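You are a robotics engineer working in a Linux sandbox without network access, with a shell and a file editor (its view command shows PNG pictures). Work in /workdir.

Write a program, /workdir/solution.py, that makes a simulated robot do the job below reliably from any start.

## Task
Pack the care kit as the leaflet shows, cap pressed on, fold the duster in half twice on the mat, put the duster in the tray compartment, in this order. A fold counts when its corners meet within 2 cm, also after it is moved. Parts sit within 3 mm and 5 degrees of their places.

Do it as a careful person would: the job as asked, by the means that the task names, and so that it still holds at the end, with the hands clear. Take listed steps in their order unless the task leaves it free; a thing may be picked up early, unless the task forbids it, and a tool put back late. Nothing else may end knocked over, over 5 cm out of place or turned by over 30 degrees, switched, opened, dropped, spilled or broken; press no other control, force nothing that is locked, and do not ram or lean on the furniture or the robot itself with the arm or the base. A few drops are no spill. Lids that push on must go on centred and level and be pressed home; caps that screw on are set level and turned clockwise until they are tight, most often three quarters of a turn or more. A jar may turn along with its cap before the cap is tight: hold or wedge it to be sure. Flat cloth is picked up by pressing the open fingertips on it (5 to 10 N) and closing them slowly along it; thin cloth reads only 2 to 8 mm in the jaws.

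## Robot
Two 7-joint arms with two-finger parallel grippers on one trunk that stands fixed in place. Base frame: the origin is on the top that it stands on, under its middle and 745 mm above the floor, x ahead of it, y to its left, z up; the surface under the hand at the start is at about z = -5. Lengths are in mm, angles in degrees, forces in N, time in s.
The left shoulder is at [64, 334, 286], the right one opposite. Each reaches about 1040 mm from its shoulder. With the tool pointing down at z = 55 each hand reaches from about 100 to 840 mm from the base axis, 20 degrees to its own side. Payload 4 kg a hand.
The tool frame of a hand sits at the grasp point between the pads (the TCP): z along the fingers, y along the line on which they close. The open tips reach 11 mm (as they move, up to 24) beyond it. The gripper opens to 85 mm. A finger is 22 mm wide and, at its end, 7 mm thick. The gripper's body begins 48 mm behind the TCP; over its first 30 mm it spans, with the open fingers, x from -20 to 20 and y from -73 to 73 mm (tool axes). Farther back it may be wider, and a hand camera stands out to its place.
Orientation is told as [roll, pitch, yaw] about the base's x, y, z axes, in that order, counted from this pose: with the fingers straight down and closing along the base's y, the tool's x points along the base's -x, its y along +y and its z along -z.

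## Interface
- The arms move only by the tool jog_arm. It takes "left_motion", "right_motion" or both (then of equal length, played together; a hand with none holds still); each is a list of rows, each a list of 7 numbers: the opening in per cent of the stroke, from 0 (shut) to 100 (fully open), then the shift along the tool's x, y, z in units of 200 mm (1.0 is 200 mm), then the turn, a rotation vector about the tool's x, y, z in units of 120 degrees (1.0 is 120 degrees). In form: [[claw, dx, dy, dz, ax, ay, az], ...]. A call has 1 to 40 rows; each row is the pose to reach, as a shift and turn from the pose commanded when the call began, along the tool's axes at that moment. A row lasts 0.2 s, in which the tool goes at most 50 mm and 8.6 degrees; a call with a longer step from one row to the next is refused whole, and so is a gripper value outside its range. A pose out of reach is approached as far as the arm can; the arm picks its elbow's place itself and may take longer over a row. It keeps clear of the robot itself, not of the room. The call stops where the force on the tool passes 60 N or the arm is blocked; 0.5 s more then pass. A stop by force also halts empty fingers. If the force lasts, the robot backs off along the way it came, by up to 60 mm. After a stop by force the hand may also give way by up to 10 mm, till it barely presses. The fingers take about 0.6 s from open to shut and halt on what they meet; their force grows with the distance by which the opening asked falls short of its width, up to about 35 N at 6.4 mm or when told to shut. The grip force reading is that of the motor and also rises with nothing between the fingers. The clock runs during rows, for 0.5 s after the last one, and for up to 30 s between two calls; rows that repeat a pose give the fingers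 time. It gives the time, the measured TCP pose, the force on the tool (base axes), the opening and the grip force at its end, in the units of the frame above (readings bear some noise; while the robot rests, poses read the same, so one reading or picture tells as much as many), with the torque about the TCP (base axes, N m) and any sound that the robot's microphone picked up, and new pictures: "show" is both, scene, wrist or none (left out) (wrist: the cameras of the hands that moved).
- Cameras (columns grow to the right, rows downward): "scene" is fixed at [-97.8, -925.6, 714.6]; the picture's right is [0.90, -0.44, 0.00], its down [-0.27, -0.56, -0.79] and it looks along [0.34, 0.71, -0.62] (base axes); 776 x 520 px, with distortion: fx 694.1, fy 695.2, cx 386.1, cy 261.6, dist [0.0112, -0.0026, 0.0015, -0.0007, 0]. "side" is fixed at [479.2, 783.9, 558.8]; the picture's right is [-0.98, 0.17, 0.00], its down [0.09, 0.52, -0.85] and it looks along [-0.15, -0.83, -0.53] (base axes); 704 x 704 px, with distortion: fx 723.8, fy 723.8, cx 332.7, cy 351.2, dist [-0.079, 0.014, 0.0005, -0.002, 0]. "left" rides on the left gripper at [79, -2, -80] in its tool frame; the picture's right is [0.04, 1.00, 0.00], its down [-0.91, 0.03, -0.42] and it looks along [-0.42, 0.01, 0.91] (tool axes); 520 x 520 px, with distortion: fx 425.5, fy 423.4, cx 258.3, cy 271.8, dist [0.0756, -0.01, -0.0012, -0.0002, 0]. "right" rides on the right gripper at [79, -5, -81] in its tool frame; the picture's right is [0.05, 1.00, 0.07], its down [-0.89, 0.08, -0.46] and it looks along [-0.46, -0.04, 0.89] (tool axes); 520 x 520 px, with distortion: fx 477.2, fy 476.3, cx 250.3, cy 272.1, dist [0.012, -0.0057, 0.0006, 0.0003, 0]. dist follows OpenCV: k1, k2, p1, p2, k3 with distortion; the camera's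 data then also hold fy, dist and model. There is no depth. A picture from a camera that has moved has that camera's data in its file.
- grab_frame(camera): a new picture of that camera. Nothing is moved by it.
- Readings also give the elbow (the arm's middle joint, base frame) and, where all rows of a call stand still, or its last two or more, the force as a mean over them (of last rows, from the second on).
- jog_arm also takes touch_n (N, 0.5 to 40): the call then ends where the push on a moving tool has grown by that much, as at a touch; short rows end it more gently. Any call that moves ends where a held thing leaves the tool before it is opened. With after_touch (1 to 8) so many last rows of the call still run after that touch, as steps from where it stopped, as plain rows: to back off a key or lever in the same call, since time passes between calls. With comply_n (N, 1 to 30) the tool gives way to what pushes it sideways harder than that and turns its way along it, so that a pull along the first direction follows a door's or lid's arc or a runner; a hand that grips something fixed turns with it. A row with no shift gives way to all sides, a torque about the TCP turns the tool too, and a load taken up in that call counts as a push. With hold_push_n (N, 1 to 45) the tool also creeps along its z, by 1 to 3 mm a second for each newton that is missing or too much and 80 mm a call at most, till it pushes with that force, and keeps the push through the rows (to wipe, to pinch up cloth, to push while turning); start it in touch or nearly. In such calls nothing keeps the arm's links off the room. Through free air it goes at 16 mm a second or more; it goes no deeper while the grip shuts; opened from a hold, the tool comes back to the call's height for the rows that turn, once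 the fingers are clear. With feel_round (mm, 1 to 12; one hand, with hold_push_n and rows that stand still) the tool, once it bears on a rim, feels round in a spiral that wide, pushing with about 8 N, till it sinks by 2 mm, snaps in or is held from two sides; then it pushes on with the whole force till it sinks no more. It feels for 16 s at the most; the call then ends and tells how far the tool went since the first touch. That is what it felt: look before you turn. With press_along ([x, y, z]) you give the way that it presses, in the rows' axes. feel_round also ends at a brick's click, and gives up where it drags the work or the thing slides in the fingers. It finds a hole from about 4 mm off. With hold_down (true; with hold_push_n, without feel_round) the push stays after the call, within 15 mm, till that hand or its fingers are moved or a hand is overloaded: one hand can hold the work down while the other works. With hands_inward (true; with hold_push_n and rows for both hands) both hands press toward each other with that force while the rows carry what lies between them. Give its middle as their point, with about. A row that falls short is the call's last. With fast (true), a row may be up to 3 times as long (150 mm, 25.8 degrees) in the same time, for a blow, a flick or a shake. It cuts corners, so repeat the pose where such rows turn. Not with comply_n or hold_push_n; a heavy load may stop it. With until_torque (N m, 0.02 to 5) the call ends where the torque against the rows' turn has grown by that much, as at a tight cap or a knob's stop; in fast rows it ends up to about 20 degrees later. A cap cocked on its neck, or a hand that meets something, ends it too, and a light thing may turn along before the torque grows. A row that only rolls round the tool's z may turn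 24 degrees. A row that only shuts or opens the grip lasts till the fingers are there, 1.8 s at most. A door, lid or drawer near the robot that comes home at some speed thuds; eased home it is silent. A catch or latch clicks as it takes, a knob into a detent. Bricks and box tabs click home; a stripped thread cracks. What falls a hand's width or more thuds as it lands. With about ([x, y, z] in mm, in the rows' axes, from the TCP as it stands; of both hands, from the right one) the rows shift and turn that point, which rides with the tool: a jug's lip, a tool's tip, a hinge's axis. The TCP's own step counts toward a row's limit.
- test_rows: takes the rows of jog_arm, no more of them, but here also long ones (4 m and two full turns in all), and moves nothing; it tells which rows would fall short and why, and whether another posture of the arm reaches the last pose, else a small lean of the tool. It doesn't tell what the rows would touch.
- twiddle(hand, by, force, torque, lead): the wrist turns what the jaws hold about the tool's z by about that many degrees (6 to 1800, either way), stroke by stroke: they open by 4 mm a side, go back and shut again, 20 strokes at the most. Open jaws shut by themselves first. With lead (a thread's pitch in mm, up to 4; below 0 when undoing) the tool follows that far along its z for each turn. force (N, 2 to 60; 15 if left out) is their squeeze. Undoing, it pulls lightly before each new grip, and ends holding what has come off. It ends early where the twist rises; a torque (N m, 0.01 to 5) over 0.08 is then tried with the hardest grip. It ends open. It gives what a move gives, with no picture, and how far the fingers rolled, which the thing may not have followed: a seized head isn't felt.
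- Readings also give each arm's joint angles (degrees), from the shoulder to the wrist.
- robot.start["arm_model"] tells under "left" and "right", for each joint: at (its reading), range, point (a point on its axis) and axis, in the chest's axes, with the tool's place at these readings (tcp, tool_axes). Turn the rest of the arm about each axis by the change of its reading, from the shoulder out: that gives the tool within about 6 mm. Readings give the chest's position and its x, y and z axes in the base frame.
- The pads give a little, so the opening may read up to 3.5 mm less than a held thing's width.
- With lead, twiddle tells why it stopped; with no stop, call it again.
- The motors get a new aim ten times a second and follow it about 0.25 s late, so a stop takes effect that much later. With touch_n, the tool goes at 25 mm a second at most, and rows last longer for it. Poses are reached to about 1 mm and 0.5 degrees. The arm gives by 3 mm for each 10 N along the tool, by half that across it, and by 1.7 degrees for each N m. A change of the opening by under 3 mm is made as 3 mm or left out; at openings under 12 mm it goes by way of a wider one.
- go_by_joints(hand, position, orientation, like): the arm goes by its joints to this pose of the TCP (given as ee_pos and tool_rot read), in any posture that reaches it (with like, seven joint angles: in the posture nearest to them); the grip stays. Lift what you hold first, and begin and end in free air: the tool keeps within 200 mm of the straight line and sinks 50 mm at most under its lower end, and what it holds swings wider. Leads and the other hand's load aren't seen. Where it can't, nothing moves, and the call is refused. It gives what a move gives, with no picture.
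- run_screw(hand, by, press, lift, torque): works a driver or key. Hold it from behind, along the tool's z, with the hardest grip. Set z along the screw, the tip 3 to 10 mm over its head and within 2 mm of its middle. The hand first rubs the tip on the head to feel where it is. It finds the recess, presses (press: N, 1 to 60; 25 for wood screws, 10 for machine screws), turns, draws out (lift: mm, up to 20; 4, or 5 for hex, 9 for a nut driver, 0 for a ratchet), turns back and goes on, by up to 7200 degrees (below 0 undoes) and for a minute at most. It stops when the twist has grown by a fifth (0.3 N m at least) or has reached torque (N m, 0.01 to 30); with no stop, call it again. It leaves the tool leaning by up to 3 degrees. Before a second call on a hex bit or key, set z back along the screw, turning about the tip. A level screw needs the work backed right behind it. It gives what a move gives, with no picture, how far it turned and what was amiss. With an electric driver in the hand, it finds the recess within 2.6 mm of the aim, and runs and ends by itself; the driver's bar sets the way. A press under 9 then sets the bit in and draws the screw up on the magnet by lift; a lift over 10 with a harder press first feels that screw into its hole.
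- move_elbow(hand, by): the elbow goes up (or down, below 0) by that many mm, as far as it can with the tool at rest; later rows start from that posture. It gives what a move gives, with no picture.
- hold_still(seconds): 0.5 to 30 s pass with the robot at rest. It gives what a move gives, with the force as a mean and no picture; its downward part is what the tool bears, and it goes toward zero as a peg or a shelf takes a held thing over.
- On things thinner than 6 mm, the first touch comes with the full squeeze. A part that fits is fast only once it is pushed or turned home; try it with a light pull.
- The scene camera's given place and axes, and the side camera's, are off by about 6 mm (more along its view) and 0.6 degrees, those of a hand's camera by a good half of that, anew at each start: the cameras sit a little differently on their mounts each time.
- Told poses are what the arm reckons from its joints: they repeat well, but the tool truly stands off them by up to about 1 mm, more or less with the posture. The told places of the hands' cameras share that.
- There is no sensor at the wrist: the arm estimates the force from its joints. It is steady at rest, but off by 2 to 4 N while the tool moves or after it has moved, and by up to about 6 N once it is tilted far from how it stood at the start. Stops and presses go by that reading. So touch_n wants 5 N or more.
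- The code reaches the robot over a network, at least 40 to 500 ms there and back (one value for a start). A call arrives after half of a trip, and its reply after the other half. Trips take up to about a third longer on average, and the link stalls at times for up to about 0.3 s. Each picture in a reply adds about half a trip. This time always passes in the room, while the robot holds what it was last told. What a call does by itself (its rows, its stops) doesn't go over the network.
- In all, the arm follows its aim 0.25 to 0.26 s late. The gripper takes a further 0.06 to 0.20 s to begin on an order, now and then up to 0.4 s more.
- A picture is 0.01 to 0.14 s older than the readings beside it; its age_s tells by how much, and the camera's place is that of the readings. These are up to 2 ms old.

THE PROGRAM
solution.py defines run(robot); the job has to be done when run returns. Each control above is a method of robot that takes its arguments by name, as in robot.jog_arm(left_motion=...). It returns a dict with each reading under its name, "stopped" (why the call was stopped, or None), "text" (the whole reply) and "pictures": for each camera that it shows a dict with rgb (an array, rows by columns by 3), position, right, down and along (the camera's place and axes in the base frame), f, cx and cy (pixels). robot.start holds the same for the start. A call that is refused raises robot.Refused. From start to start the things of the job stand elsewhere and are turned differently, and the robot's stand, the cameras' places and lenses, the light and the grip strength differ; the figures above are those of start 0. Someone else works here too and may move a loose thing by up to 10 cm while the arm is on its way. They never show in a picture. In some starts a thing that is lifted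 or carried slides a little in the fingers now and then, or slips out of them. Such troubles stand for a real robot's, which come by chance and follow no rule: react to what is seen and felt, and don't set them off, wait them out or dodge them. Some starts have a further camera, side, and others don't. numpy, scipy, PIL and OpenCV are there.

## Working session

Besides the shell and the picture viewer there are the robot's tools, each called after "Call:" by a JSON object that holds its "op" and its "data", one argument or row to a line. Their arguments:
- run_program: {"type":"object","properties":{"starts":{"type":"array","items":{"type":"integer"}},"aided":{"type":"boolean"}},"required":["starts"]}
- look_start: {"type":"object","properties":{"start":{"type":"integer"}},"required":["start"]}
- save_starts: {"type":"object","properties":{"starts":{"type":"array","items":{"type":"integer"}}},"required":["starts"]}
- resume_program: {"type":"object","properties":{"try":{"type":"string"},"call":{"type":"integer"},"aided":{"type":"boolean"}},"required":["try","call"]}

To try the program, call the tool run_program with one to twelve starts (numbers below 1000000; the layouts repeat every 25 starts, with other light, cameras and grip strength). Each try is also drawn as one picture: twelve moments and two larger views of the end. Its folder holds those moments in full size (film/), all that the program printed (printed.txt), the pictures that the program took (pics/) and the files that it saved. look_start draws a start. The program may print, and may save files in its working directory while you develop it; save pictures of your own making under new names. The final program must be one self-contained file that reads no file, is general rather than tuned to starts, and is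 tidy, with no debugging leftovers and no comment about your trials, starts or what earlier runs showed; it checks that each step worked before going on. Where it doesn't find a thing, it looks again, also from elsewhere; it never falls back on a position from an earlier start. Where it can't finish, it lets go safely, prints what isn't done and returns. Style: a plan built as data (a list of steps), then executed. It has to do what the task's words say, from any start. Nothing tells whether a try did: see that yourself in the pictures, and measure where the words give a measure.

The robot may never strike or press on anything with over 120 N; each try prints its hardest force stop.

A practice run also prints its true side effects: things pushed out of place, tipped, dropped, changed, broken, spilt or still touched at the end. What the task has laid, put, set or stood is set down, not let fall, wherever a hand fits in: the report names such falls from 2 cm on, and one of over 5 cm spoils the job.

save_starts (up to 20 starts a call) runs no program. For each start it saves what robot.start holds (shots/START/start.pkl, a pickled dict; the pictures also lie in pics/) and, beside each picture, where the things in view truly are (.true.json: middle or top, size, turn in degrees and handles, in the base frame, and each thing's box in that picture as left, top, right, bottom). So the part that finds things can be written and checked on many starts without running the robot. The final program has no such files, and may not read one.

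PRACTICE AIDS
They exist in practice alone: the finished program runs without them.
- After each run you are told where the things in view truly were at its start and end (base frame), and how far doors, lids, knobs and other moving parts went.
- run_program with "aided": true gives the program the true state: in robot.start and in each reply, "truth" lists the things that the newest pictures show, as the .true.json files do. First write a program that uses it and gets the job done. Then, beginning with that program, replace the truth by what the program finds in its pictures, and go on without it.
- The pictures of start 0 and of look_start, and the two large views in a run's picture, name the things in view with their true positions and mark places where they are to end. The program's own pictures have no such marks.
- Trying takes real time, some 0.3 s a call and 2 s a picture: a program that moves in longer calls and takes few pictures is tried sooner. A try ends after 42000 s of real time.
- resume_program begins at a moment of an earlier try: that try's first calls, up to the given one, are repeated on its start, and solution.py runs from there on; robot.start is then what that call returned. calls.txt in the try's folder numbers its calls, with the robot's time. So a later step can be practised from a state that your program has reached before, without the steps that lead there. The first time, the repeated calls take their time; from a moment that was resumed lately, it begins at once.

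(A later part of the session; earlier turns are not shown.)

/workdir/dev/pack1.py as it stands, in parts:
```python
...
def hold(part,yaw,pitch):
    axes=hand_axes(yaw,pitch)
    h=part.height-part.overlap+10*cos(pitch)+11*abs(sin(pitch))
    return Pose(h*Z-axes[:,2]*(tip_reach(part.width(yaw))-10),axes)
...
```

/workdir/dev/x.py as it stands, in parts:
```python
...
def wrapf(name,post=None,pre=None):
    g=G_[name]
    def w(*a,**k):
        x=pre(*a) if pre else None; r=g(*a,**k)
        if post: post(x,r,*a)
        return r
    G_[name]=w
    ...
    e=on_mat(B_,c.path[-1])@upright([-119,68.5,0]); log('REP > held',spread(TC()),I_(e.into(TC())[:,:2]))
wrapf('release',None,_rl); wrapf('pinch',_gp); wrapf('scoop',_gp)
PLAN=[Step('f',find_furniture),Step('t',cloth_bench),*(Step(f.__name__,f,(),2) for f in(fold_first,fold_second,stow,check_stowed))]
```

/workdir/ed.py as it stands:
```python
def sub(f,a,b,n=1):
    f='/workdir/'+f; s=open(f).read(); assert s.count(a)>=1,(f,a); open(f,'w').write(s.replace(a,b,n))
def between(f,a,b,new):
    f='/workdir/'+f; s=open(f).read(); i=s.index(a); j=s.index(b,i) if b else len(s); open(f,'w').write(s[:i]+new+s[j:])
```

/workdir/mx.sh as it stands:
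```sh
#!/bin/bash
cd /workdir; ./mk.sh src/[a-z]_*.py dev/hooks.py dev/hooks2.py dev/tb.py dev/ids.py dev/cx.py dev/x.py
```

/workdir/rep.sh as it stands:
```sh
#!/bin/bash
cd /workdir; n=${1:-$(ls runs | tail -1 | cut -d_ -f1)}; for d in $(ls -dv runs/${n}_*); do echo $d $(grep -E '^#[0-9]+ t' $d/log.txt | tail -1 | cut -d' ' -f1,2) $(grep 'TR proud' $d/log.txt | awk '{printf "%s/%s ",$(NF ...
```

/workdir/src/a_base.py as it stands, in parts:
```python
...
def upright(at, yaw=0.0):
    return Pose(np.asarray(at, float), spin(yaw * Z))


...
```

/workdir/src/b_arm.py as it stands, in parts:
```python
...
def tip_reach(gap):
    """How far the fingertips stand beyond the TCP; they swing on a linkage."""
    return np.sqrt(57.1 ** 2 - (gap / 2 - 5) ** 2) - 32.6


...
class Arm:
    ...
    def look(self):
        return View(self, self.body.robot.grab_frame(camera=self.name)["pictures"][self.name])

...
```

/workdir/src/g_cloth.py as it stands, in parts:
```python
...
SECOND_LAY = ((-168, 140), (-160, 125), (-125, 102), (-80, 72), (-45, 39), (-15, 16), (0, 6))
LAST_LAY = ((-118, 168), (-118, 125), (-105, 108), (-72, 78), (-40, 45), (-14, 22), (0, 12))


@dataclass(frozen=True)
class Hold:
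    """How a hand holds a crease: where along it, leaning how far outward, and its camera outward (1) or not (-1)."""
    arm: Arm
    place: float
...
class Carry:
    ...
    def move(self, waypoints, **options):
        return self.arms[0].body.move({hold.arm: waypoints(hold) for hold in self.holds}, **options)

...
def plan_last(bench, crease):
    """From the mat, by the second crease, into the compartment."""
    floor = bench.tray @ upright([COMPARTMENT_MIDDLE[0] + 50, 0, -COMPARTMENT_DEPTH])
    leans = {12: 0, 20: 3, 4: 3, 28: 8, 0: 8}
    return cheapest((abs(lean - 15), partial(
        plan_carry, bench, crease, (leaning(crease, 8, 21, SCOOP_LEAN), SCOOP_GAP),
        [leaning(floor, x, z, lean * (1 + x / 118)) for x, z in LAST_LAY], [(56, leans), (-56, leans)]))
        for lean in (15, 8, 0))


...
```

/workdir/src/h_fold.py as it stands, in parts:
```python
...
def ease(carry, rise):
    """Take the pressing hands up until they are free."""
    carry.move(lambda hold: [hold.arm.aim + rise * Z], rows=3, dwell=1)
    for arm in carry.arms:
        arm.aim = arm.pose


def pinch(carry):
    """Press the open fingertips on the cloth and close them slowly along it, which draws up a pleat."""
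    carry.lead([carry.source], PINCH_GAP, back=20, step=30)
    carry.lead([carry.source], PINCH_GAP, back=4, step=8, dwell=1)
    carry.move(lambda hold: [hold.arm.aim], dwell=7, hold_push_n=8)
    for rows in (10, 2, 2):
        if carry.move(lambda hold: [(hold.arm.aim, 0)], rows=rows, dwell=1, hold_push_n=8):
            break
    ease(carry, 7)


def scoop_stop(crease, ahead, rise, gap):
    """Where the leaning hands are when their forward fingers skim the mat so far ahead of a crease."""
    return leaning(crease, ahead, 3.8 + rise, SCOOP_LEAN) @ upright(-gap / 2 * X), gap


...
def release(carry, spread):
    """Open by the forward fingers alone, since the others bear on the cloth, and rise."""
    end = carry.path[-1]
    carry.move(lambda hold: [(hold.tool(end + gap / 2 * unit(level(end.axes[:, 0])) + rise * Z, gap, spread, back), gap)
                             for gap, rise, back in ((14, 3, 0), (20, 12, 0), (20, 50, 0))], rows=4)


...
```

Call:
{"op": "run_program", "data": {
  "starts": [1,3,6,21,18,11],
  "aided": true
}}

```text
start 1: the program ran to its end; ended at 316 s after 113 calls; force stops 0; side effects: none; picture: runs/042_start1/film.png
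truly, at the start (base frame, mm): small wax tin middle [361.0, -411.0, 13.0], turned 154.0 degrees; cork block middle [204.0, -286.0, 16.0], turned -180.0 degrees; oil bottle middle [379.0, -287.0, 41.0], turned -136.0 degrees; wax brush middle [241.0, -361.0, 48.0], turned -92.0 degrees; beech wax stick middle [391.0, -367.0, 33.0], turned -92.0 degrees; walnut wax stick middle [341.0, -365.0, 33.0], turned -92.0 degrees; white wax stick middle [291.0, -363.0, 33.0], turned -92.0 degrees; bottle cap middle [134.0, -371.0, 8.0], turned -102.0 degrees; duster middle [373.0, 199.0, 3.0], its own corners [[229.0, 327.0, 3.0], [240.0, 57.0, 3.0], [518.0, 69.0, 3.0], [506.0, 340.0, 3.0]], 99% lying open; mat top [386.0, 184.0, 2.0], turned -92.0 degrees; tray compartment top [447.0, -146.0, 5.0], turned -93.0 degrees; leaflet middle [667.0, -22.0, 132.0], turned -92.0 degrees; wooden tray middle [377.0, -143.0, 14.0], turned -93.0 degrees
truly, at the end (base frame, mm): small wax tin middle [361.0, -411.0, 13.0], turned 154.0 degrees; cork block middle [204.0, -286.0, 16.0], turned -180.0 degrees; oil bottle middle [379.0, -287.0, 41.0], turned -136.0 degrees; wax brush middle [241.0, -361.0, 48.0], turned -92.0 degrees; beech wax stick middle [391.0, -367.0, 33.0], turned -92.0 degrees; walnut wax stick middle [341.0, -365.0, 33.0], turned -92.0 degrees; white wax stick middle [291.0, -363.0, 33.0], turned -92.0 degrees; bottle cap middle [134.0, -371.0, 8.0], turned -102.0 degrees; duster middle [447.0, -124.0, 16.0], its own corners [[431.0, -64.0, 6.0], [395.0, -56.0, 6.0], [397.0, -52.0, 6.0], [423.0, -64.0, 6.0]], 23% lying open; mat top [386.0, 184.0, 2.0], turned -92.0 degrees; tray compartment top [447.0, -146.0, 5.0], turned -93.0 degrees; wooden tray middle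 [377.0, -143.0, 14.0], turned -93.0 degrees; leaflet middle [667.0, -22.0, 132.0], turned -92.0 degrees

start 3: the program ran to its end; ended at 302 s after 114 calls; force stops 0; side effects: none; picture: runs/042_start3/film.png
truly, at the start (base frame, mm): small wax tin middle [231.0, -447.0, 11.0], turned 121.0 degrees; cork block middle [536.0, -396.0, 14.0], turned 16.0 degrees; oil bottle middle [305.0, -275.0, 39.0], turned -171.0 degrees; wax brush middle [423.0, -360.0, 46.0], turned -83.0 degrees; beech wax stick middle [274.0, -377.0, 31.0], turned -83.0 degrees; walnut wax stick middle [373.0, -366.0, 31.0], turned -83.0 degrees; white wax stick middle [323.0, -371.0, 31.0], turned -83.0 degrees; bottle cap middle [156.0, -240.0, 6.0], turned 165.0 degrees; duster middle [333.0, 204.0, 1.0], its own corners [[160.0, 289.0, 1.0], [243.0, 32.0, 1.0], [507.0, 117.0, 1.0], [424.0, 375.0, 1.0]], 99% lying open; mat top [334.0, 184.0, 0.0], turned -83.0 degrees; tray compartment top [448.0, -114.0, 3.0], turned -80.0 degrees; leaflet middle [649.0, 14.0, 130.0], turned -83.0 degrees; wooden tray middle [379.0, -126.0, 12.0], turned -80.0 degrees
truly, at the end (base frame, mm): small wax tin middle [231.0, -447.0, 11.0], turned 121.0 degrees; cork block middle [536.0, -396.0, 14.0], turned 16.0 degrees; oil bottle middle [305.0, -275.0, 39.0], turned -171.0 degrees; wax brush middle [423.0, -360.0, 46.0], turned -83.0 degrees; beech wax stick middle [274.0, -377.0, 31.0], turned -83.0 degrees; walnut wax stick middle [373.0, -366.0, 31.0], turned -83.0 degrees; white wax stick middle [323.0, -371.0, 31.0], turned -83.0 degrees; bottle cap middle [156.0, -240.0, 6.0], turned 165.0 degrees; duster middle [443.0, -124.0, 8.0], its own corners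 [[370.0, -51.0, 4.0], [364.0, -54.0, 5.0], [363.0, -118.0, 4.0], [389.0, -119.0, 4.0]], 30% lying open; mat top [334.0, 184.0, 0.0], turned -83.0 degrees; tray compartment top [448.0, -114.0, 3.0], turned -80.0 degrees; wooden tray middle [379.0, -126.0, 12.0], turned -80.0 degrees; leaflet middle [649.0, 14.0, 130.0], turned -83.0 degrees

start 6: the program ran to its end; ended at 333 s after 134 calls; force stops 0; side effects: none; picture: runs/042_start6/film.png
truly, at the start (base frame, mm): small wax tin middle [123.0, -623.0, 7.0], turned -41.0 degrees; cork block middle [447.0, -633.0, 10.0], turned -60.0 degrees; oil bottle middle [256.0, -679.0, 35.0], turned -60.0 degrees; wax brush middle [383.0, -582.0, 42.0], turned -92.0 degrees; beech wax stick middle [233.0, -578.0, 27.0], turned -92.0 degrees; walnut wax stick middle [333.0, -581.0, 27.0], turned -92.0 degrees; white wax stick middle [283.0, -579.0, 27.0], turned -92.0 degrees; bottle cap middle [562.0, -585.0, 2.0], turned 167.0 degrees; duster middle [356.0, -42.0, -2.0], its own corners [[204.0, 78.0, -3.0], [231.0, -191.0, -3.0], [507.0, -164.0, -3.0], [481.0, 106.0, -3.0]], 99% lying open; mat top [375.0, -32.0, -4.0], turned -92.0 degrees; tray compartment top [432.0, -381.0, -1.0], turned -93.0 degrees; leaflet middle [662.0, -246.0, 126.0], turned -92.0 degrees; wooden tray middle [362.0, -378.0, 8.0], turned -93.0 degrees
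truly, at the end (base frame, mm): small wax tin middle [123.0, -623.0, 7.0], turned -41.0 degrees; cork block middle [447.0, -633.0, 10.0], turned -60.0 degrees; oil bottle middle [256.0, -679.0, 35.0], turned -60.0 degrees; wax brush middle [383.0, -582.0, 42.0], turned -92.0 degrees; beech wax stick middle [233.0, -578.0, 27.0], turned -92.0 degrees; walnut wax stick middle [333.0, -581.0, 27.0], turned -92.0 degrees; white wax stick middle [283.0, -579.0, 27.0], turned -92.0 degrees; bottle cap middle [562.0, -585.0, 2.0], turned 167.0 degrees; duster middle [372.0, 58.0, 7.0], its own corners [[352.0, 103.0, 17.0], [329.0, 66.0, 7.0], [318.0, 190.0, -6.0], [470.0, 59.0, -3.0]], 29% lying open; mat top [375.0, -32.0, -4.0], turned -92.0 degrees; tray compartment top [432.0, -381.0, -1.0], turned -93.0 degrees; wooden tray middle [362.0, -378.0, 8.0], turned -93.0 degrees; leaflet middle [662.0, -246.0, 126.0], turned -92.0 degrees

start 21: the program ran to its end; ended at 183 s after 69 calls; force stops 0; side effects: none; picture: runs/042_start21/film.png
truly, at the start (base frame, mm): small wax tin middle [402.0, -576.0, 9.0], turned -110.0 degrees; cork block middle [722.0, -370.0, 12.0], turned -97.0 degrees; oil bottle middle [710.0, -221.0, 37.0], turned -122.0 degrees; wax brush middle [594.0, -456.0, 44.0], turned -45.0 degrees; beech wax stick middle [664.0, -385.0, 29.0], turned -45.0 degrees; walnut wax stick middle [629.0, -420.0, 29.0], turned -45.0 degrees; white wax stick middle [559.0, -492.0, 29.0], turned -45.0 degrees; bottle cap middle [683.0, -489.0, 3.0], turned -124.0 degrees; duster middle [285.0, -27.0, -1.0], its own corners [[93.0, -50.0, -2.0], [303.0, -220.0, -2.0], [478.0, -5.0, -2.0], [267.0, 166.0, -2.0]], 100% lying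 open; mat top [254.0, -17.0, -2.0], turned -45.0 degrees; tray compartment top [520.0, -190.0, 1.0], turned -45.0 degrees; leaflet middle [599.0, 54.0, 128.0], turned -44.0 degrees; wooden tray middle [470.0, -239.0, 10.0], turned -45.0 degrees
truly, at the end (base frame, mm): small wax tin middle [402.0, -576.0, 9.0], turned -110.0 degrees; cork block middle [722.0, -370.0, 12.0], turned -97.0 degrees; oil bottle middle [710.0, -221.0, 37.0], turned -122.0 degrees; wax brush middle [594.0, -456.0, 44.0], turned -45.0 degrees; beech wax stick middle [664.0, -385.0, 29.0], turned -45.0 degrees; walnut wax stick middle [629.0, -420.0, 29.0], turned -45.0 degrees; white wax stick middle [559.0, -492.0, 29.0], turned -45.0 degrees; bottle cap middle [683.0, -489.0, 3.0], turned -124.0 degrees; duster middle [282.0, 151.0, -1.0], its own corners [[240.0, 301.0, -5.0], [411.0, 81.0, -1.0], [416.0, 70.0, -2.0], [257.0, 298.0, -4.0]], 51% lying open; mat top [254.0, -17.0, -2.0], turned -45.0 degrees; tray compartment top [520.0, -190.0, 1.0], turned -45.0 degrees; leaflet middle [599.0, 54.0, 128.0], turned -44.0 degrees

start 18: the program ran to its end; ended at 287 s after 115 calls; force stops 0; side effects: none; picture: runs/042_start18/film.png
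truly, at the start (base frame, mm): small wax tin middle [519.0, -257.0, 7.0], turned -101.0 degrees; cork block middle [213.0, -293.0, 10.0], turned 66.0 degrees; oil bottle middle [359.0, -273.0, 35.0], turned 131.0 degrees; wax brush middle [185.0, -344.0, 42.0], turned -88.0 degrees; beech wax stick middle [335.0, -340.0, 27.0], turned -88.0 degrees; walnut wax stick middle [235.0, -343.0, 27.0], turned -88.0 degrees; white wax stick middle [285.0, -341.0, 27.0], turned -88.0 degrees; bottle cap middle [392.0, -395.0, 2.0], turned 71.0 degrees; duster middle [309.0, 195.0, -3.0], its own corners [[151.0, 307.0, -3.0], [192.0, 40.0, -3.0], [466.0, 82.0, -3.0], [425.0, 350.0, -3.0]], 99% lying open; mat top [294.0, 209.0, -4.0], turned -88.0 degrees; tray compartment top [376.0, -118.0, -1.0], turned -95.0 degrees; leaflet middle [594.0, 13.0, 126.0], turned -88.0 degrees; wooden tray middle [306.0, -113.0, 8.0], turned -95.0 degrees
truly, at the end (base frame, mm): small wax tin middle [519.0, -257.0, 7.0], turned -101.0 degrees; cork block middle [213.0, -293.0, 10.0], turned 66.0 degrees; oil bottle middle [359.0, -273.0, 35.0], turned 131.0 degrees; wax brush middle [185.0, -344.0, 42.0], turned -88.0 degrees; beech wax stick middle [335.0, -340.0, 27.0], turned -88.0 degrees; walnut wax stick middle [235.0, -343.0, 27.0], turned -88.0 degrees; white wax stick middle [285.0, -341.0, 27.0], turned -88.0 degrees; bottle cap middle [392.0, -395.0, 2.0], turned 71.0 degrees; duster middle [377.0, -118.0, 12.0], its own corners [[298.0, -117.0, 21.0], [330.0, -98.0, 0.0], [353.0, -44.0, 0.0], [320.0, -44.0, 0.0]], 24% lying open; mat top [294.0, 209.0, -4.0], turned -88.0 degrees; tray compartment top [376.0, -118.0, -1.0], turned -95.0 degrees; wooden tray middle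 [306.0, -113.0, 8.0], turned -95.0 degrees; leaflet middle [594.0, 13.0, 126.0], turned -88.0 degrees

start 11: the program ran to its end; ended at 256 s after 114 calls; force stops 0; side effects: none; picture: runs/042_start11/film.png
truly, at the start (base frame, mm): small wax tin middle [157.0, -412.0, 13.0], turned -25.0 degrees; cork block middle [260.0, -516.0, 16.0], turned -180.0 degrees; oil bottle middle [401.0, -535.0, 41.0], turned -59.0 degrees; wax brush middle [425.0, -431.0, 48.0], turned -86.0 degrees; beech wax stick middle [375.0, -435.0, 33.0], turned -86.0 degrees; walnut wax stick middle [276.0, -442.0, 33.0], turned -86.0 degrees; white wax stick middle [325.0, -439.0, 33.0], turned -86.0 degrees; bottle cap middle [596.0, -407.0, 7.0], turned 150.0 degrees; duster middle [351.0, 134.0, 3.0], its own corners [[195.0, 248.0, 2.0], [233.0, -20.0, 2.0], [508.0, 19.0, 2.0], [470.0, 287.0, 2.0]], 99% lying open; mat top [358.0, 116.0, 2.0], turned -86.0 degrees; tray compartment top [445.0, -186.0, 5.0], turned -86.0 degrees; wooden tray middle [375.0, -191.0, 14.0], turned -86.0 degrees; leaflet middle [666.0, -66.0, 131.0], turned -86.0 degrees
truly, at the end (base frame, mm): small wax tin middle [157.0, -412.0, 13.0], turned -25.0 degrees; cork block middle [260.0, -516.0, 16.0], turned -180.0 degrees; oil bottle middle [401.0, -535.0, 41.0], turned -59.0 degrees; wax brush middle [425.0, -431.0, 48.0], turned -86.0 degrees; beech wax stick middle [375.0, -435.0, 33.0], turned -86.0 degrees; walnut wax stick middle [276.0, -442.0, 33.0], turned -86.0 degrees; white wax stick middle [325.0, -439.0, 33.0], turned -86.0 degrees; bottle cap middle [596.0, -407.0, 7.0], turned 150.0 degrees; duster middle [437.0, -166.0, 17.0], its own corners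 [[385.0, -107.0, 5.0], [373.0, -105.0, 7.0], [374.0, -101.0, 6.0], [377.0, -107.0, 6.0]], 23% lying open; mat top [358.0, 116.0, 2.0], turned -86.0 degrees; tray compartment top [445.0, -186.0, 5.0], turned -86.0 degrees; wooden tray middle [375.0, -191.0, 14.0], turned -86.0 degrees; leaflet middle [666.0, -66.0, 131.0], turned -86.0 degrees
```

```bash
cd /workdir && ./rep.sh
```

```text
runs/042_start1 #112 t314.9
> grip 15:L0iR0i 2.4 1.9
> strip 0.62 [-3,5,1] [[144,-4],[-136,-1],[-139,-1],[140,-4]] top 10 w138 dx5
> grip 7:L20oR20o 6.5 1.6
> held 12 [[0,-3],[10,1],[-2,4],[1,2]]
> square 11 0.63 [-1,9,-2] [[5,1],[11,10],[2,9],[4,6]] top 18
> grip 7:L12oR12o 6.0 1.2
> held 40 [[48,11],[9,19],[9,22],[40,12]]
> square 37 0.37 [15,22,-13] [[50,12],[13,18],[15,22],[42,12]] top 35
runs/042_start3 #113 t301.5
> grip 32:L-10oR-10i 1.3 1.7
> strip 0.62 [-10,11,4] [[141,-3],[-137,-1],[-127,-12],[150,-46]] top 27 w145 dx24
> grip 13:L20oR20i 2.0 2.3
> held 80 [[1,2],[1,10],[-19,-46],[-20,-66]]
> square 79 0.47 [1,10,-2] [[0,1],[2,10],[-19,-46],[-20,-66]] top 21
> grip 12:L12oR12o 2.0 2.6
> held 71 [[3,6],[-2,4],[-14,-59],[10,-64]]
> square 71 0.48 [-5,12,0] [[3,6],[-3,4],[-15,-58],[10,-64]] top 26
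runs/042_start6 #133 t332.6
> grip 15:L0oR0i 2.0 2.0
> strip 0.68 [0,5,0] [[139,-2],[-139,-1],[-143,-3],[136,-2]] top 13 w138 dx-0
> grip 14:L20oR20o 2.0 5.4
> held 207 [[25,46],[4,10],[-16,131],[147,4]]
> square 207 0.41 [-56,81,26] [[21,45],[0,8],[-16,131],[147,4]] top 41
> grip 14:L28oR12o 0.0 0.0
> held 201 [[-38,412],[-59,373],[-77,497],[82,374]]
!! check_stowed: the duster folded twice was not found
!! check_stowed: the duster folded twice was not found
!! Not done: check_stowed
runs/042_start11 #113 t255.9
> grip 1:L0oR0i 2.0 2.0
> strip 0.55 [-2,6,0] [[141,-2],[-137,-3],[-140,-4],[138,-3]] top 11 w139 dx-4
> grip 0:L20oR20o 4.0 2.0
> held 14 [[4,-12],[-1,0],[-4,-2],[-3,-11]]
> square 12 0.68 [-1,0,-2] [[6,-10],[1,0],[-1,-2],[-1,-9]] top 26
> grip 0:L12oR12o 3.6 0.8
> held 15 [[13,12],[-1,13],[-1,17],[5,12]]
> square 13 0.34 [8,23,-17] [[15,13],[3,16],[5,20],[7,14]] top 39
runs/042_start18 #114 t286.5
> grip 50:R0oL-20i 2.0 1.7
> strip 0.49 [-9,-2,4] [[-124,29],[152,-8],[139,-3],[-140,-8]] top 18 w130 dx28
> grip 12:L20oR20i 6.1 2.0
> held 45 [[-5,-22],[-8,-35],[7,7],[7,4]]
> square 45 0.52 [5,7,-2] [[-5,-23],[-8,-35],[7,7],[7,2]] top 27
> grip 8:L12oR12i 2.0 2.3
> held 95 [[-8,-74],[22,-52],[42,4],[8,-1]]
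> square 94 0.48 [-16,13,0] [[-8,-73],[22,-52],[41,4],[8,1]] top 40
runs/042_start21 #68 t182.4
> grip 77:R10oL-20i 1.9 1.6
> strip 0.54 [13,-3,-2] [[-153,-14],[126,-1],[138,-3],[-140,-2]] top 14 w138 dx-8
!! fold_second: the duster is out of the hands' reach
> strip 0.54 [0,0,0] [[-152,-14],[126,-1],[138,-3],[-140,-2]] top 14 w138 dx-8
!! fold_second: the duster is out of the hands' reach
!! Not done: fold_second; stow; check_stowed
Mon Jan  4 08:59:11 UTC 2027
```

```bash
cd /workdir && sed -n '/^def run/,$p' runs/027_start0/solution.py | cut -c1-200 | tail -14; for d in runs/026_start0 runs/027_*; do echo $d; grep REP $d/log.txt | cut -c5-110 | head -9; done | head -44
```

```text
runs/026_start0
fold1 [[137, 2, -2], [-141, 2, -2], [-144, 1, -3], [135, 1, -3]]
[54.8, 60.4]
[54.8, 41.6]
[21.2, 30.4]
[20.4, 33.2]
[1.6, 5.2]
[1.6, 3.6]
[1.6, 3.6]
hang spread 19 [[4, 6, 8], [-5, 0, 6], [-4, -2, -7], [5, -4, -7]] top 167.0 0.09
runs/027_start100
fold1 [[138, 3, -2], [-140, 4, -2], [-142, 3, -3], [137, 1, -3]]
end [[104.0, 0.0], [-101.0, 0.0], [-101.0, -0.0], [98.0, -0.0]]
runs/027_start16
fold1 [[139, 5, -2], [-139, 3, -2], [-141, 2, -3], [138, 1, -3]]
end [[108.0, 1.0], [-102.0, 1.0], [-105.0, 0.0], [102.0, -1.0]]
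runs/027_start50
fold1 [[140, 0, -2], [-139, 4, -2], [-141, 3, -3], [138, -1, -3]]
end [[86.0, 1.0], [-84.0, -1.0], [-86.0, 1.0], [84.0, -1.0]]sed: can't read runs/027_start0/solution.py: No such file or directory
```

```bash
cd /workdir && sed -n '/^def run/,$p' runs/027_start50/solution.py | cut -c1-200 | tail -14
```

```text
        u=unit(C[3]-C[2]+C[0]-C[1]); u[2]=0; v=np.cross(Z,u); m=C.mean(0); m[2]-=1; w=-v
        R=lean(azi(v),t)@rpy([0,0,azi(u)+270]); a=m+w*(ins+11*np.cos(np.radians(t)))+Z*11*np.sin(np.radians(t))+u*(r-l)/2
        b.go({h:[T(a+Z*20,R,G),T(a+Z*3,R,G)]},step=20)
        b.go({h:[(None,None)]},hold=6,hold_push_n=F)
        for g in (G-24,G+3):
            for n in range(4):
                if not b.go({h:[(None,None,g)]},n=6 if n==0 else 3,hold_push_n=F)['stopped']: break
                b.claw[h]=b.last[h+'_finger_gap']/.85
            if g<G:
                P=robot.grab_frame(camera=h)['pictures'][h]; q=m-np.array(P['position']); x=int(P['cx']+P['f']*(q@P['right'])/(q@P['along'])); y=int(P['cy']+P['f']*(q@P['down'])/(q@P['along']))
                ims[i,j,k]=P['rgb'][y-35:y+85,x-80:x+80]
        b.go({h:[T(a+Z*20,R,G)]},step=20); C=b.duster(h)
    print('REP end',np.round((C-m)@np.c_[u,v]).tolist())
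    cv2.imwrite('seq.png',(255*(np.vstack([np.hstack([ims[i,j,k] for j in range(3) for k in range(3)]) for i in range(3)])[...,::-1]/255.)**.75).astype(np.uint8))
```

```bash
cd /workdir && python3 - <<'E'
from ed import *
f='src/g_cloth.py'
between(f,'LAST_LAY =','\n\n\n@dataclass','LAST_LAY = ((-138, 168), (-140, 130), (-134, 122), (-100, 102), (-58, 72), (-28, 42), (-10, 20), (0, 10))')
sub(f,"COMPARTMENT_MIDDLE[0] + 50","COMPARTMENT_MIDDLE[0] + 58")
sub(f,"(1 + x / 118)","(1 + x / 140)")
sub(f,"abs(lean - 15)","abs(lean - 5)")
sub(f,"in (15, 8, 0))","in (5, -3, 11))")
f='src/h_fold.py'
between(f,'    for rows in (10, 2, 2):','\n\n\ndef scoop_stop','''    for rows in (10, 2, 2):
        if carry.move(lambda hold: [(hold.arm.aim, 14)], rows=rows, dwell=1, hold_push_n=8):
            break
    pressed = {arm: arm.pose @ upright((tip_reach(arm.gap) - tip_reach(0)) * Z) for arm in carry.arms}
    ease(carry, 7)
    carry.move(lambda hold: [(pressed[hold.arm] + 2 * Z, 0)], rows=5, dwell=2)''')
sub(f,"((14, 3, 0), (20, 12, 0), (20, 50, 0))","((13, 3, 0), (13, 50, 0))")
sub('dev/x.py',"wrapf('release',None,_rl)","wrapf('ease',None,lambda c,r:[h.arm.look() for h in c.holds]); wrapf('release',None,_rl)")
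E
grep -n -A3 'LAST_LAY = ' src/g_cloth.py | cut -c1-80; ./mx.sh; python3 dry.py '(1,2,6,10,11,16)' 2>&1 | cut -c1-200
```

```text
13:LAST_LAY = ((-138, 168), (-140, 130), (-134, 122), (-100, 102), (-58, 72), (-
14-
15-
16-@dataclass(frozen=True)
numpy/_core/fromnumeric.py:3860: RuntimeWarning: Mean of empty slice.
  return _methods._mean(a, axis=axis, dtype=dtype,
numpy/_core/_methods.py:144: RuntimeWarning: invalid value encountered in divide
  ret = ret.dtype.type(ret / rcount)
1 slack 5.3 [] 
2 slack 0.6 [] 
6 slack 1.2 [] 
10 slack 2.4 [] 
11 slack 6.9 [] 
16 slack 2.6 [] 
```

Call:
{"op": "run_program", "data": {
  "starts": [1,2,6,10,11,16],
  "aided": true
}}

```text
start 1: the program ran to its end; ended at 312 s after 119 calls; force stops 0; side effects: none; picture: runs/043_start1/film.png
truly, at the start (base frame, mm): small wax tin middle [361.0, -411.0, 13.0], turned 154.0 degrees; cork block middle [204.0, -286.0, 16.0], turned -180.0 degrees; oil bottle middle [379.0, -287.0, 41.0], turned -136.0 degrees; wax brush middle [241.0, -361.0, 48.0], turned -92.0 degrees; beech wax stick middle [391.0, -367.0, 33.0], turned -92.0 degrees; walnut wax stick middle [341.0, -365.0, 33.0], turned -92.0 degrees; white wax stick middle [291.0, -363.0, 33.0], turned -92.0 degrees; bottle cap middle [134.0, -371.0, 8.0], turned -102.0 degrees; duster middle [373.0, 199.0, 3.0], its own corners [[229.0, 327.0, 3.0], [240.0, 57.0, 3.0], [518.0, 69.0, 3.0], [506.0, 340.0, 3.0]], 99% lying open; mat top [386.0, 184.0, 2.0], turned -92.0 degrees; tray compartment top [447.0, -146.0, 5.0], turned -93.0 degrees; leaflet middle [667.0, -22.0, 132.0], turned -92.0 degrees; wooden tray middle [377.0, -143.0, 14.0], turned -93.0 degrees
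truly, at the end (base frame, mm): small wax tin middle [361.0, -411.0, 13.0], turned 154.0 degrees; cork block middle [204.0, -286.0, 16.0], turned -180.0 degrees; oil bottle middle [379.0, -287.0, 41.0], turned -136.0 degrees; wax brush middle [241.0, -361.0, 48.0], turned -92.0 degrees; beech wax stick middle [391.0, -367.0, 33.0], turned -92.0 degrees; walnut wax stick middle [341.0, -365.0, 33.0], turned -92.0 degrees; white wax stick middle [291.0, -363.0, 33.0], turned -92.0 degrees; bottle cap middle [134.0, -371.0, 8.0], turned -102.0 degrees; duster middle [460.0, -158.0, 8.0], its own corners [[399.0, -101.0, 6.0], [388.0, -95.0, 8.0], [386.0, -96.0, 6.0], [388.0, -103.0, 6.0]], 27% lying open; mat top [386.0, 184.0, 2.0], turned -92.0 degrees; tray compartment top [447.0, -146.0, 5.0], turned -93.0 degrees; wooden tray middle [377.0, -143.0, 14.0], turned -93.0 degrees; leaflet middle [667.0, -22.0, 132.0], turned -92.0 degrees

start 2: the program ran to its end; ended at 262 s after 119 calls; force stops 0; side effects: none; picture: runs/043_start2/film.png
truly, at the start (base frame, mm): small wax tin middle [345.0, -414.0, 9.0], turned 54.0 degrees; cork block middle [473.0, -327.0, 12.0], turned -104.0 degrees; oil bottle middle [171.0, -362.0, 37.0], turned 139.0 degrees; wax brush middle [299.0, -345.0, 44.0], turned -90.0 degrees; beech wax stick middle [349.0, -345.0, 29.0], turned -90.0 degrees; walnut wax stick middle [249.0, -345.0, 29.0], turned -90.0 degrees; white wax stick middle [399.0, -345.0, 29.0], turned -90.0 degrees; bottle cap middle [255.0, -433.0, 4.0], turned -122.0 degrees; duster middle [385.0, 226.0, 0.0], its own corners [[237.0, 350.0, -1.0], [257.0, 80.0, -1.0], [534.0, 101.0, -1.0], [514.0, 371.0, -1.0]], 99% lying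 open; mat top [374.0, 205.0, -2.0], turned -90.0 degrees; tray compartment top [446.0, -110.0, 1.0], turned -92.0 degrees; wooden tray middle [376.0, -107.0, 10.0], turned -92.0 degrees; leaflet middle [660.0, 20.0, 128.0], turned -91.0 degrees
truly, at the end (base frame, mm): small wax tin middle [345.0, -414.0, 9.0], turned 54.0 degrees; cork block middle [473.0, -327.0, 12.0], turned -104.0 degrees; oil bottle middle [171.0, -362.0, 37.0], turned 139.0 degrees; wax brush middle [299.0, -345.0, 44.0], turned -90.0 degrees; beech wax stick middle [349.0, -345.0, 29.0], turned -90.0 degrees; walnut wax stick middle [249.0, -345.0, 29.0], turned -90.0 degrees; white wax stick middle [399.0, -345.0, 29.0], turned -90.0 degrees; bottle cap middle [255.0, -433.0, 4.0], turned -122.0 degrees; duster middle [460.0, -120.0, 7.0], its own corners [[399.0, -73.0, 2.0], [387.0, -57.0, 4.0], [356.0, -113.0, 13.0], [383.0, -92.0, 2.0]], 29% lying open; mat top [374.0, 205.0, -2.0], turned -90.0 degrees; tray compartment top [446.0, -110.0, 1.0], turned -92.0 degrees; wooden tray middle [376.0, -107.0, 10.0], turned -92.0 degrees; leaflet middle [660.0, 20.0, 128.0], turned -91.0 degrees

start 6: the program ran to its end; ended at 280 s after 120 calls; force stops 0; side effects: none; picture: runs/043_start6/film.png
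truly, at the start (base frame, mm): small wax tin middle [123.0, -623.0, 7.0], turned -41.0 degrees; cork block middle [447.0, -633.0, 10.0], turned -60.0 degrees; oil bottle middle [256.0, -679.0, 35.0], turned -60.0 degrees; wax brush middle [383.0, -582.0, 42.0], turned -92.0 degrees; beech wax stick middle [233.0, -578.0, 27.0], turned -92.0 degrees; walnut wax stick middle [333.0, -581.0, 27.0], turned -92.0 degrees; white wax stick middle [283.0, -579.0, 27.0], turned -92.0 degrees; bottle cap middle [562.0, -585.0, 2.0], turned 167.0 degrees; duster middle [356.0, -42.0, -2.0], its own corners [[204.0, 78.0, -3.0], [231.0, -191.0, -3.0], [507.0, -164.0, -3.0], [481.0, 106.0, -3.0]], 99% lying open; mat top [375.0, -32.0, -4.0], turned -92.0 degrees; tray compartment top [432.0, -381.0, -1.0], turned -93.0 degrees; leaflet middle [662.0, -246.0, 126.0], turned -92.0 degrees; wooden tray middle [362.0, -378.0, 8.0], turned -93.0 degrees
truly, at the end (base frame, mm): small wax tin middle [123.0, -623.0, 7.0], turned -41.0 degrees; cork block middle [447.0, -633.0, 10.0], turned -60.0 degrees; oil bottle middle [256.0, -679.0, 35.0], turned -60.0 degrees; wax brush middle [383.0, -582.0, 42.0], turned -92.0 degrees; beech wax stick middle [233.0, -578.0, 27.0], turned -92.0 degrees; walnut wax stick middle [333.0, -581.0, 27.0], turned -92.0 degrees; white wax stick middle [283.0, -579.0, 27.0], turned -92.0 degrees; bottle cap middle [562.0, -585.0, 2.0], turned 167.0 degrees; duster middle [442.0, -379.0, 7.0], its own corners [[387.0, -324.0, 0.0], [371.0, -314.0, 3.0], [371.0, -313.0, 2.0], [373.0, -325.0, 0.0]], 26% lying open; mat top [375.0, -32.0, -4.0], turned -92.0 degrees; tray compartment top [432.0, -381.0, -1.0], turned -93.0 degrees; wooden tray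 middle [362.0, -378.0, 8.0], turned -93.0 degrees; leaflet middle [662.0, -246.0, 126.0], turned -92.0 degrees

start 10: the program ran to its end; ended at 281 s after 119 calls; force stops 0; side effects: none; picture: runs/043_start10/film.png
truly, at the start (base frame, mm): small wax tin middle [209.0, -405.0, 10.0], turned 169.0 degrees; cork block middle [277.0, -437.0, 13.0], turned -106.0 degrees; oil bottle middle [94.0, -238.0, 38.0], turned -163.0 degrees; wax brush middle [226.0, -324.0, 45.0], turned -92.0 degrees; beech wax stick middle [276.0, -326.0, 30.0], turned -92.0 degrees; walnut wax stick middle [375.0, -329.0, 30.0], turned -92.0 degrees; white wax stick middle [325.0, -327.0, 30.0], turned -92.0 degrees; bottle cap middle [571.0, -228.0, 5.0], turned 144.0 degrees; duster middle [355.0, 252.0, 1.0], its own corners [[203.0, 372.0, 0.0], [230.0, 103.0, 0.0], [506.0, 130.0, 0.0], [479.0, 400.0, 0.0]], 98% lying open; mat top [369.0, 222.0, -1.0], turned -92.0 degrees; tray compartment top [423.0, -126.0, 2.0], turned -95.0 degrees; wooden tray middle [353.0, -120.0, 11.0], turned -95.0 degrees; leaflet middle [655.0, 26.0, 129.0], turned -92.0 degrees
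truly, at the end (base frame, mm): small wax tin middle [209.0, -405.0, 10.0], turned 169.0 degrees; cork block middle [277.0, -437.0, 13.0], turned -106.0 degrees; oil bottle middle [94.0, -238.0, 38.0], turned -163.0 degrees; wax brush middle [226.0, -324.0, 45.0], turned -92.0 degrees; beech wax stick middle [276.0, -326.0, 30.0], turned -92.0 degrees; walnut wax stick middle [375.0, -329.0, 30.0], turned -92.0 degrees; white wax stick middle [325.0, -327.0, 30.0], turned -92.0 degrees; bottle cap middle [571.0, -228.0, 5.0], turned 144.0 degrees; duster middle [422.0, -138.0, 14.0], its own corners [[448.0, -53.0, 3.0], [356.0, -70.0, 3.0], [349.0, -116.0, 4.0], [356.0, -121.0, 3.0]], 27% lying open; mat top [369.0, 222.0, -1.0], turned -92.0 degrees; tray compartment top [423.0, -126.0, 2.0], turned -95.0 degrees; wooden tray middle [353.0, -120.0, 11.0], turned -95.0 degrees; leaflet middle [655.0, 26.0, 129.0], turned -92.0 degrees

start 11: the program ran to its end; ended at 258 s after 120 calls; force stops 0; side effects: none; picture: runs/043_start11/film.png
truly, at the start (base frame, mm): small wax tin middle [157.0, -412.0, 13.0], turned -25.0 degrees; cork block middle [260.0, -516.0, 16.0], turned -180.0 degrees; oil bottle middle [401.0, -535.0, 41.0], turned -59.0 degrees; wax brush middle [425.0, -431.0, 48.0], turned -86.0 degrees; beech wax stick middle [375.0, -435.0, 33.0], turned -86.0 degrees; walnut wax stick middle [276.0, -442.0, 33.0], turned -86.0 degrees; white wax stick middle [325.0, -439.0, 33.0], turned -86.0 degrees; bottle cap middle [596.0, -407.0, 7.0], turned 150.0 degrees; duster middle [351.0, 134.0, 3.0], its own corners [[195.0, 248.0, 2.0], [233.0, -20.0, 2.0], [508.0, 19.0, 2.0], [470.0, 287.0, 2.0]], 99% lying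 open; mat top [358.0, 116.0, 2.0], turned -86.0 degrees; tray compartment top [445.0, -186.0, 5.0], turned -86.0 degrees; wooden tray middle [375.0, -191.0, 14.0], turned -86.0 degrees; leaflet middle [666.0, -66.0, 131.0], turned -86.0 degrees
truly, at the end (base frame, mm): small wax tin middle [157.0, -412.0, 13.0], turned -25.0 degrees; cork block middle [260.0, -516.0, 16.0], turned -180.0 degrees; oil bottle middle [401.0, -535.0, 41.0], turned -59.0 degrees; wax brush middle [425.0, -431.0, 48.0], turned -86.0 degrees; beech wax stick middle [375.0, -435.0, 33.0], turned -86.0 degrees; walnut wax stick middle [276.0, -442.0, 33.0], turned -86.0 degrees; white wax stick middle [325.0, -439.0, 33.0], turned -86.0 degrees; bottle cap middle [596.0, -407.0, 7.0], turned 150.0 degrees; duster middle [478.0, -198.0, 11.0], its own corners [[415.0, -144.0, 5.0], [406.0, -137.0, 6.0], [401.0, -139.0, 6.0], [403.0, -155.0, 5.0]], 25% lying open; mat top [358.0, 116.0, 2.0], turned -86.0 degrees; tray compartment top [445.0, -186.0, 5.0], turned -86.0 degrees; wooden tray middle [375.0, -191.0, 14.0], turned -86.0 degrees; leaflet middle [666.0, -66.0, 131.0], turned -86.0 degrees

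start 16: the program ran to its end; ended at 273 s after 120 calls; force stops 0; side effects: none; picture: runs/043_start16/film.png
truly, at the start (base frame, mm): small wax tin middle [211.0, -667.0, 11.0], turned 131.0 degrees; cork block middle [379.0, -515.0, 14.0], turned 151.0 degrees; oil bottle middle [508.0, -544.0, 39.0], turned -63.0 degrees; wax brush middle [237.0, -578.0, 46.0], turned -91.0 degrees; beech wax stick middle [337.0, -579.0, 31.0], turned -91.0 degrees; walnut wax stick middle [387.0, -580.0, 31.0], turned -91.0 degrees; white wax stick middle [287.0, -579.0, 31.0], turned -91.0 degrees; bottle cap middle [109.0, -485.0, 5.0], turned 130.0 degrees; duster middle [362.0, -45.0, 1.0], its own corners [[204.0, 66.0, 0.0], [246.0, -201.0, 0.0], [520.0, -158.0, 0.0], [478.0, 110.0, 0.0]], 99% lying open; mat top [368.0, -30.0, 0.0], turned -91.0 degrees; tray compartment top [430.0, -340.0, 3.0], turned -91.0 degrees; leaflet middle [652.0, -207.0, 129.0], turned -92.0 degrees; wooden tray middle [360.0, -339.0, 12.0], turned -91.0 degrees
truly, at the end (base frame, mm): small wax tin middle [211.0, -667.0, 11.0], turned 131.0 degrees; cork block middle [379.0, -515.0, 14.0], turned 151.0 degrees; oil bottle middle [508.0, -544.0, 39.0], turned -63.0 degrees; wax brush middle [237.0, -578.0, 46.0], turned -91.0 degrees; beech wax stick middle [337.0, -579.0, 31.0], turned -91.0 degrees; walnut wax stick middle [387.0, -580.0, 31.0], turned -91.0 degrees; white wax stick middle [287.0, -579.0, 31.0], turned -91.0 degrees; bottle cap middle [109.0, -485.0, 5.0], turned 130.0 degrees; duster middle [441.0, -345.0, 7.0], its own corners [[376.0, -284.0, 3.0], [368.0, -289.0, 5.0], [367.0, -289.0, 4.0], [370.0, -293.0, 3.0]], 25% lying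 open; mat top [368.0, -30.0, 0.0], turned -91.0 degrees; tray compartment top [430.0, -340.0, 3.0], turned -91.0 degrees; wooden tray middle [360.0, -339.0, 12.0], turned -91.0 degrees; leaflet middle [652.0, -207.0, 129.0], turned -92.0 degrees
```

```bash
cd /workdir && ./rep.sh
```

```text
runs/043_start1 #118 t311.0
> grip 8:L0iR0i 2.4 1.9
> strip 0.56 [-3,5,0] [[144,-1],[-135,-1],[-140,-2],[139,-1]] top 9 w136 dx1
> grip 0:L20oR20o 3.6 2.9
> held 44 [[8,-18],[16,26],[-1,15],[-1,-14]]
> square 44 0.38 [0,24,-7] [[9,-17],[15,27],[1,16],[1,-13]] top 22
> grip 0:L12oR12o 3.1 4.3
> held 15 [[11,-24],[-2,-21],[-3,-20],[1,-28]]
> square 14 0.59 [-2,-21,6] [[12,-26],[0,-21],[-2,-22],[1,-29]] top 20
runs/043_start2 #118 t262.0
> grip 9:L0iR0i 2.0 2.0
> strip 0.64 [-1,6,0] [[141,-3],[-137,0],[-140,-1],[137,-3]] top 8 w138 dx5
> grip 1:L20oR20o 3.5 2.9
> held 64 [[16,-2],[42,25],[-18,2],[15,-3]]
> square 52 0.44 [28,27,-19] [[19,-2],[33,26],[-13,1],[20,-3]] top 28
> grip 2:L12oR12o 2.4 2.4
> held 63 [[13,-32],[-2,-18],[-29,-74],[-3,-52]]
> square 65 0.61 [1,-18,11] [[13,-33],[0,-18],[-29,-75],[-3,-53]] top 41
runs/043_start6 #119 t279.2
> grip 6:L0oR0i 2.0 2.0
> strip 0.68 [0,7,0] [[140,-3],[-139,-1],[-142,-2],[136,-3]] top 4 w138 dx4
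> grip 5:L20oR20o 3.1 2.0
> held 19 [[8,-13],[-4,-1],[-5,1],[1,-8]]
> square 19 0.63 [-3,2,0] [[8,-12],[-4,1],[-4,2],[1,-7]] top 25
> grip 5:L20oR12o 3.7 2.0
> held 20 [[14,-12],[-3,-3],[-3,-2],[0,-14]]
> square 20 0.65 [-3,-4,2] [[12,-13],[-5,-4],[-5,-3],[-2,-15]] top 32
runs/043_start10 #118 t280.6
> grip 9:L0iR0i 2.0 2.0
> strip 0.66 [2,3,0] [[140,-1],[-138,1],[-141,0],[137,-1]] top 7 w139 dx3
> grip 0:L20oR20o 1.6 2.4
> held 85 [[16,16],[-10,-5],[-33,-51],[-15,-55]]
> square 87 0.43 [-10,-14,3] [[15,17],[-10,-14],[-32,-55],[-19,-58]] top 20
> grip 0:L12oR12o 1.6 2.4
> held 120 [[82,9],[-7,-16],[-13,-65],[-5,-68]]
> square 117 0.43 [-16,-17,6] [[80,8],[-10,-18],[-13,-64],[-5,-68]] top 36
runs/043_start11 #119 t257.4
> grip 1:L0oR0i 2.0 2.0
> strip 0.55 [-2,3,1] [[141,-2],[-137,2],[-142,0],[137,-1]] top 11 w135 dx2
> grip 0:L20oR20o 3.2 2.0
> held 49 [[5,-21],[19,26],[1,16],[1,-18]]
> square 48 0.52 [6,27,-9] [[7,-19],[15,28],[3,19],[5,-15]] top 21
> grip 0:L12oR12o 3.2 2.4
> held 25 [[22,-18],[11,-6],[7,-8],[8,-30]]
> square 18 0.67 [23,-19,4] [[34,-25],[26,-18],[21,-19],[22,-35]] top 39
runs/043_start16 #119 t272.8
> grip 2:L0iR0i 2.0 2.0
> strip 0.58 [0,5,0] [[141,-2],[-138,0],[-140,0],[139,-6]] top 12 w137 dx7
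> grip 0:L20oR20o 3.6 2.0
> held 11 [[5,-9],[-4,-4],[-4,-3],[-1,-12]]
> square 11 0.61 [-4,-4,1] [[6,-9],[-3,-4],[-3,-3],[0,-12]] top 23
> grip 0:L12oR12o 4.0 2.4
> held 13 [[7,-13],[-4,-20],[-3,-19],[1,-23]]
> square 11 0.60 [-3,-18,8] [[6,-13],[-2,-18],[-3,-18],[0,-22]] top 28
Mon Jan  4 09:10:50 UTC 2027
```

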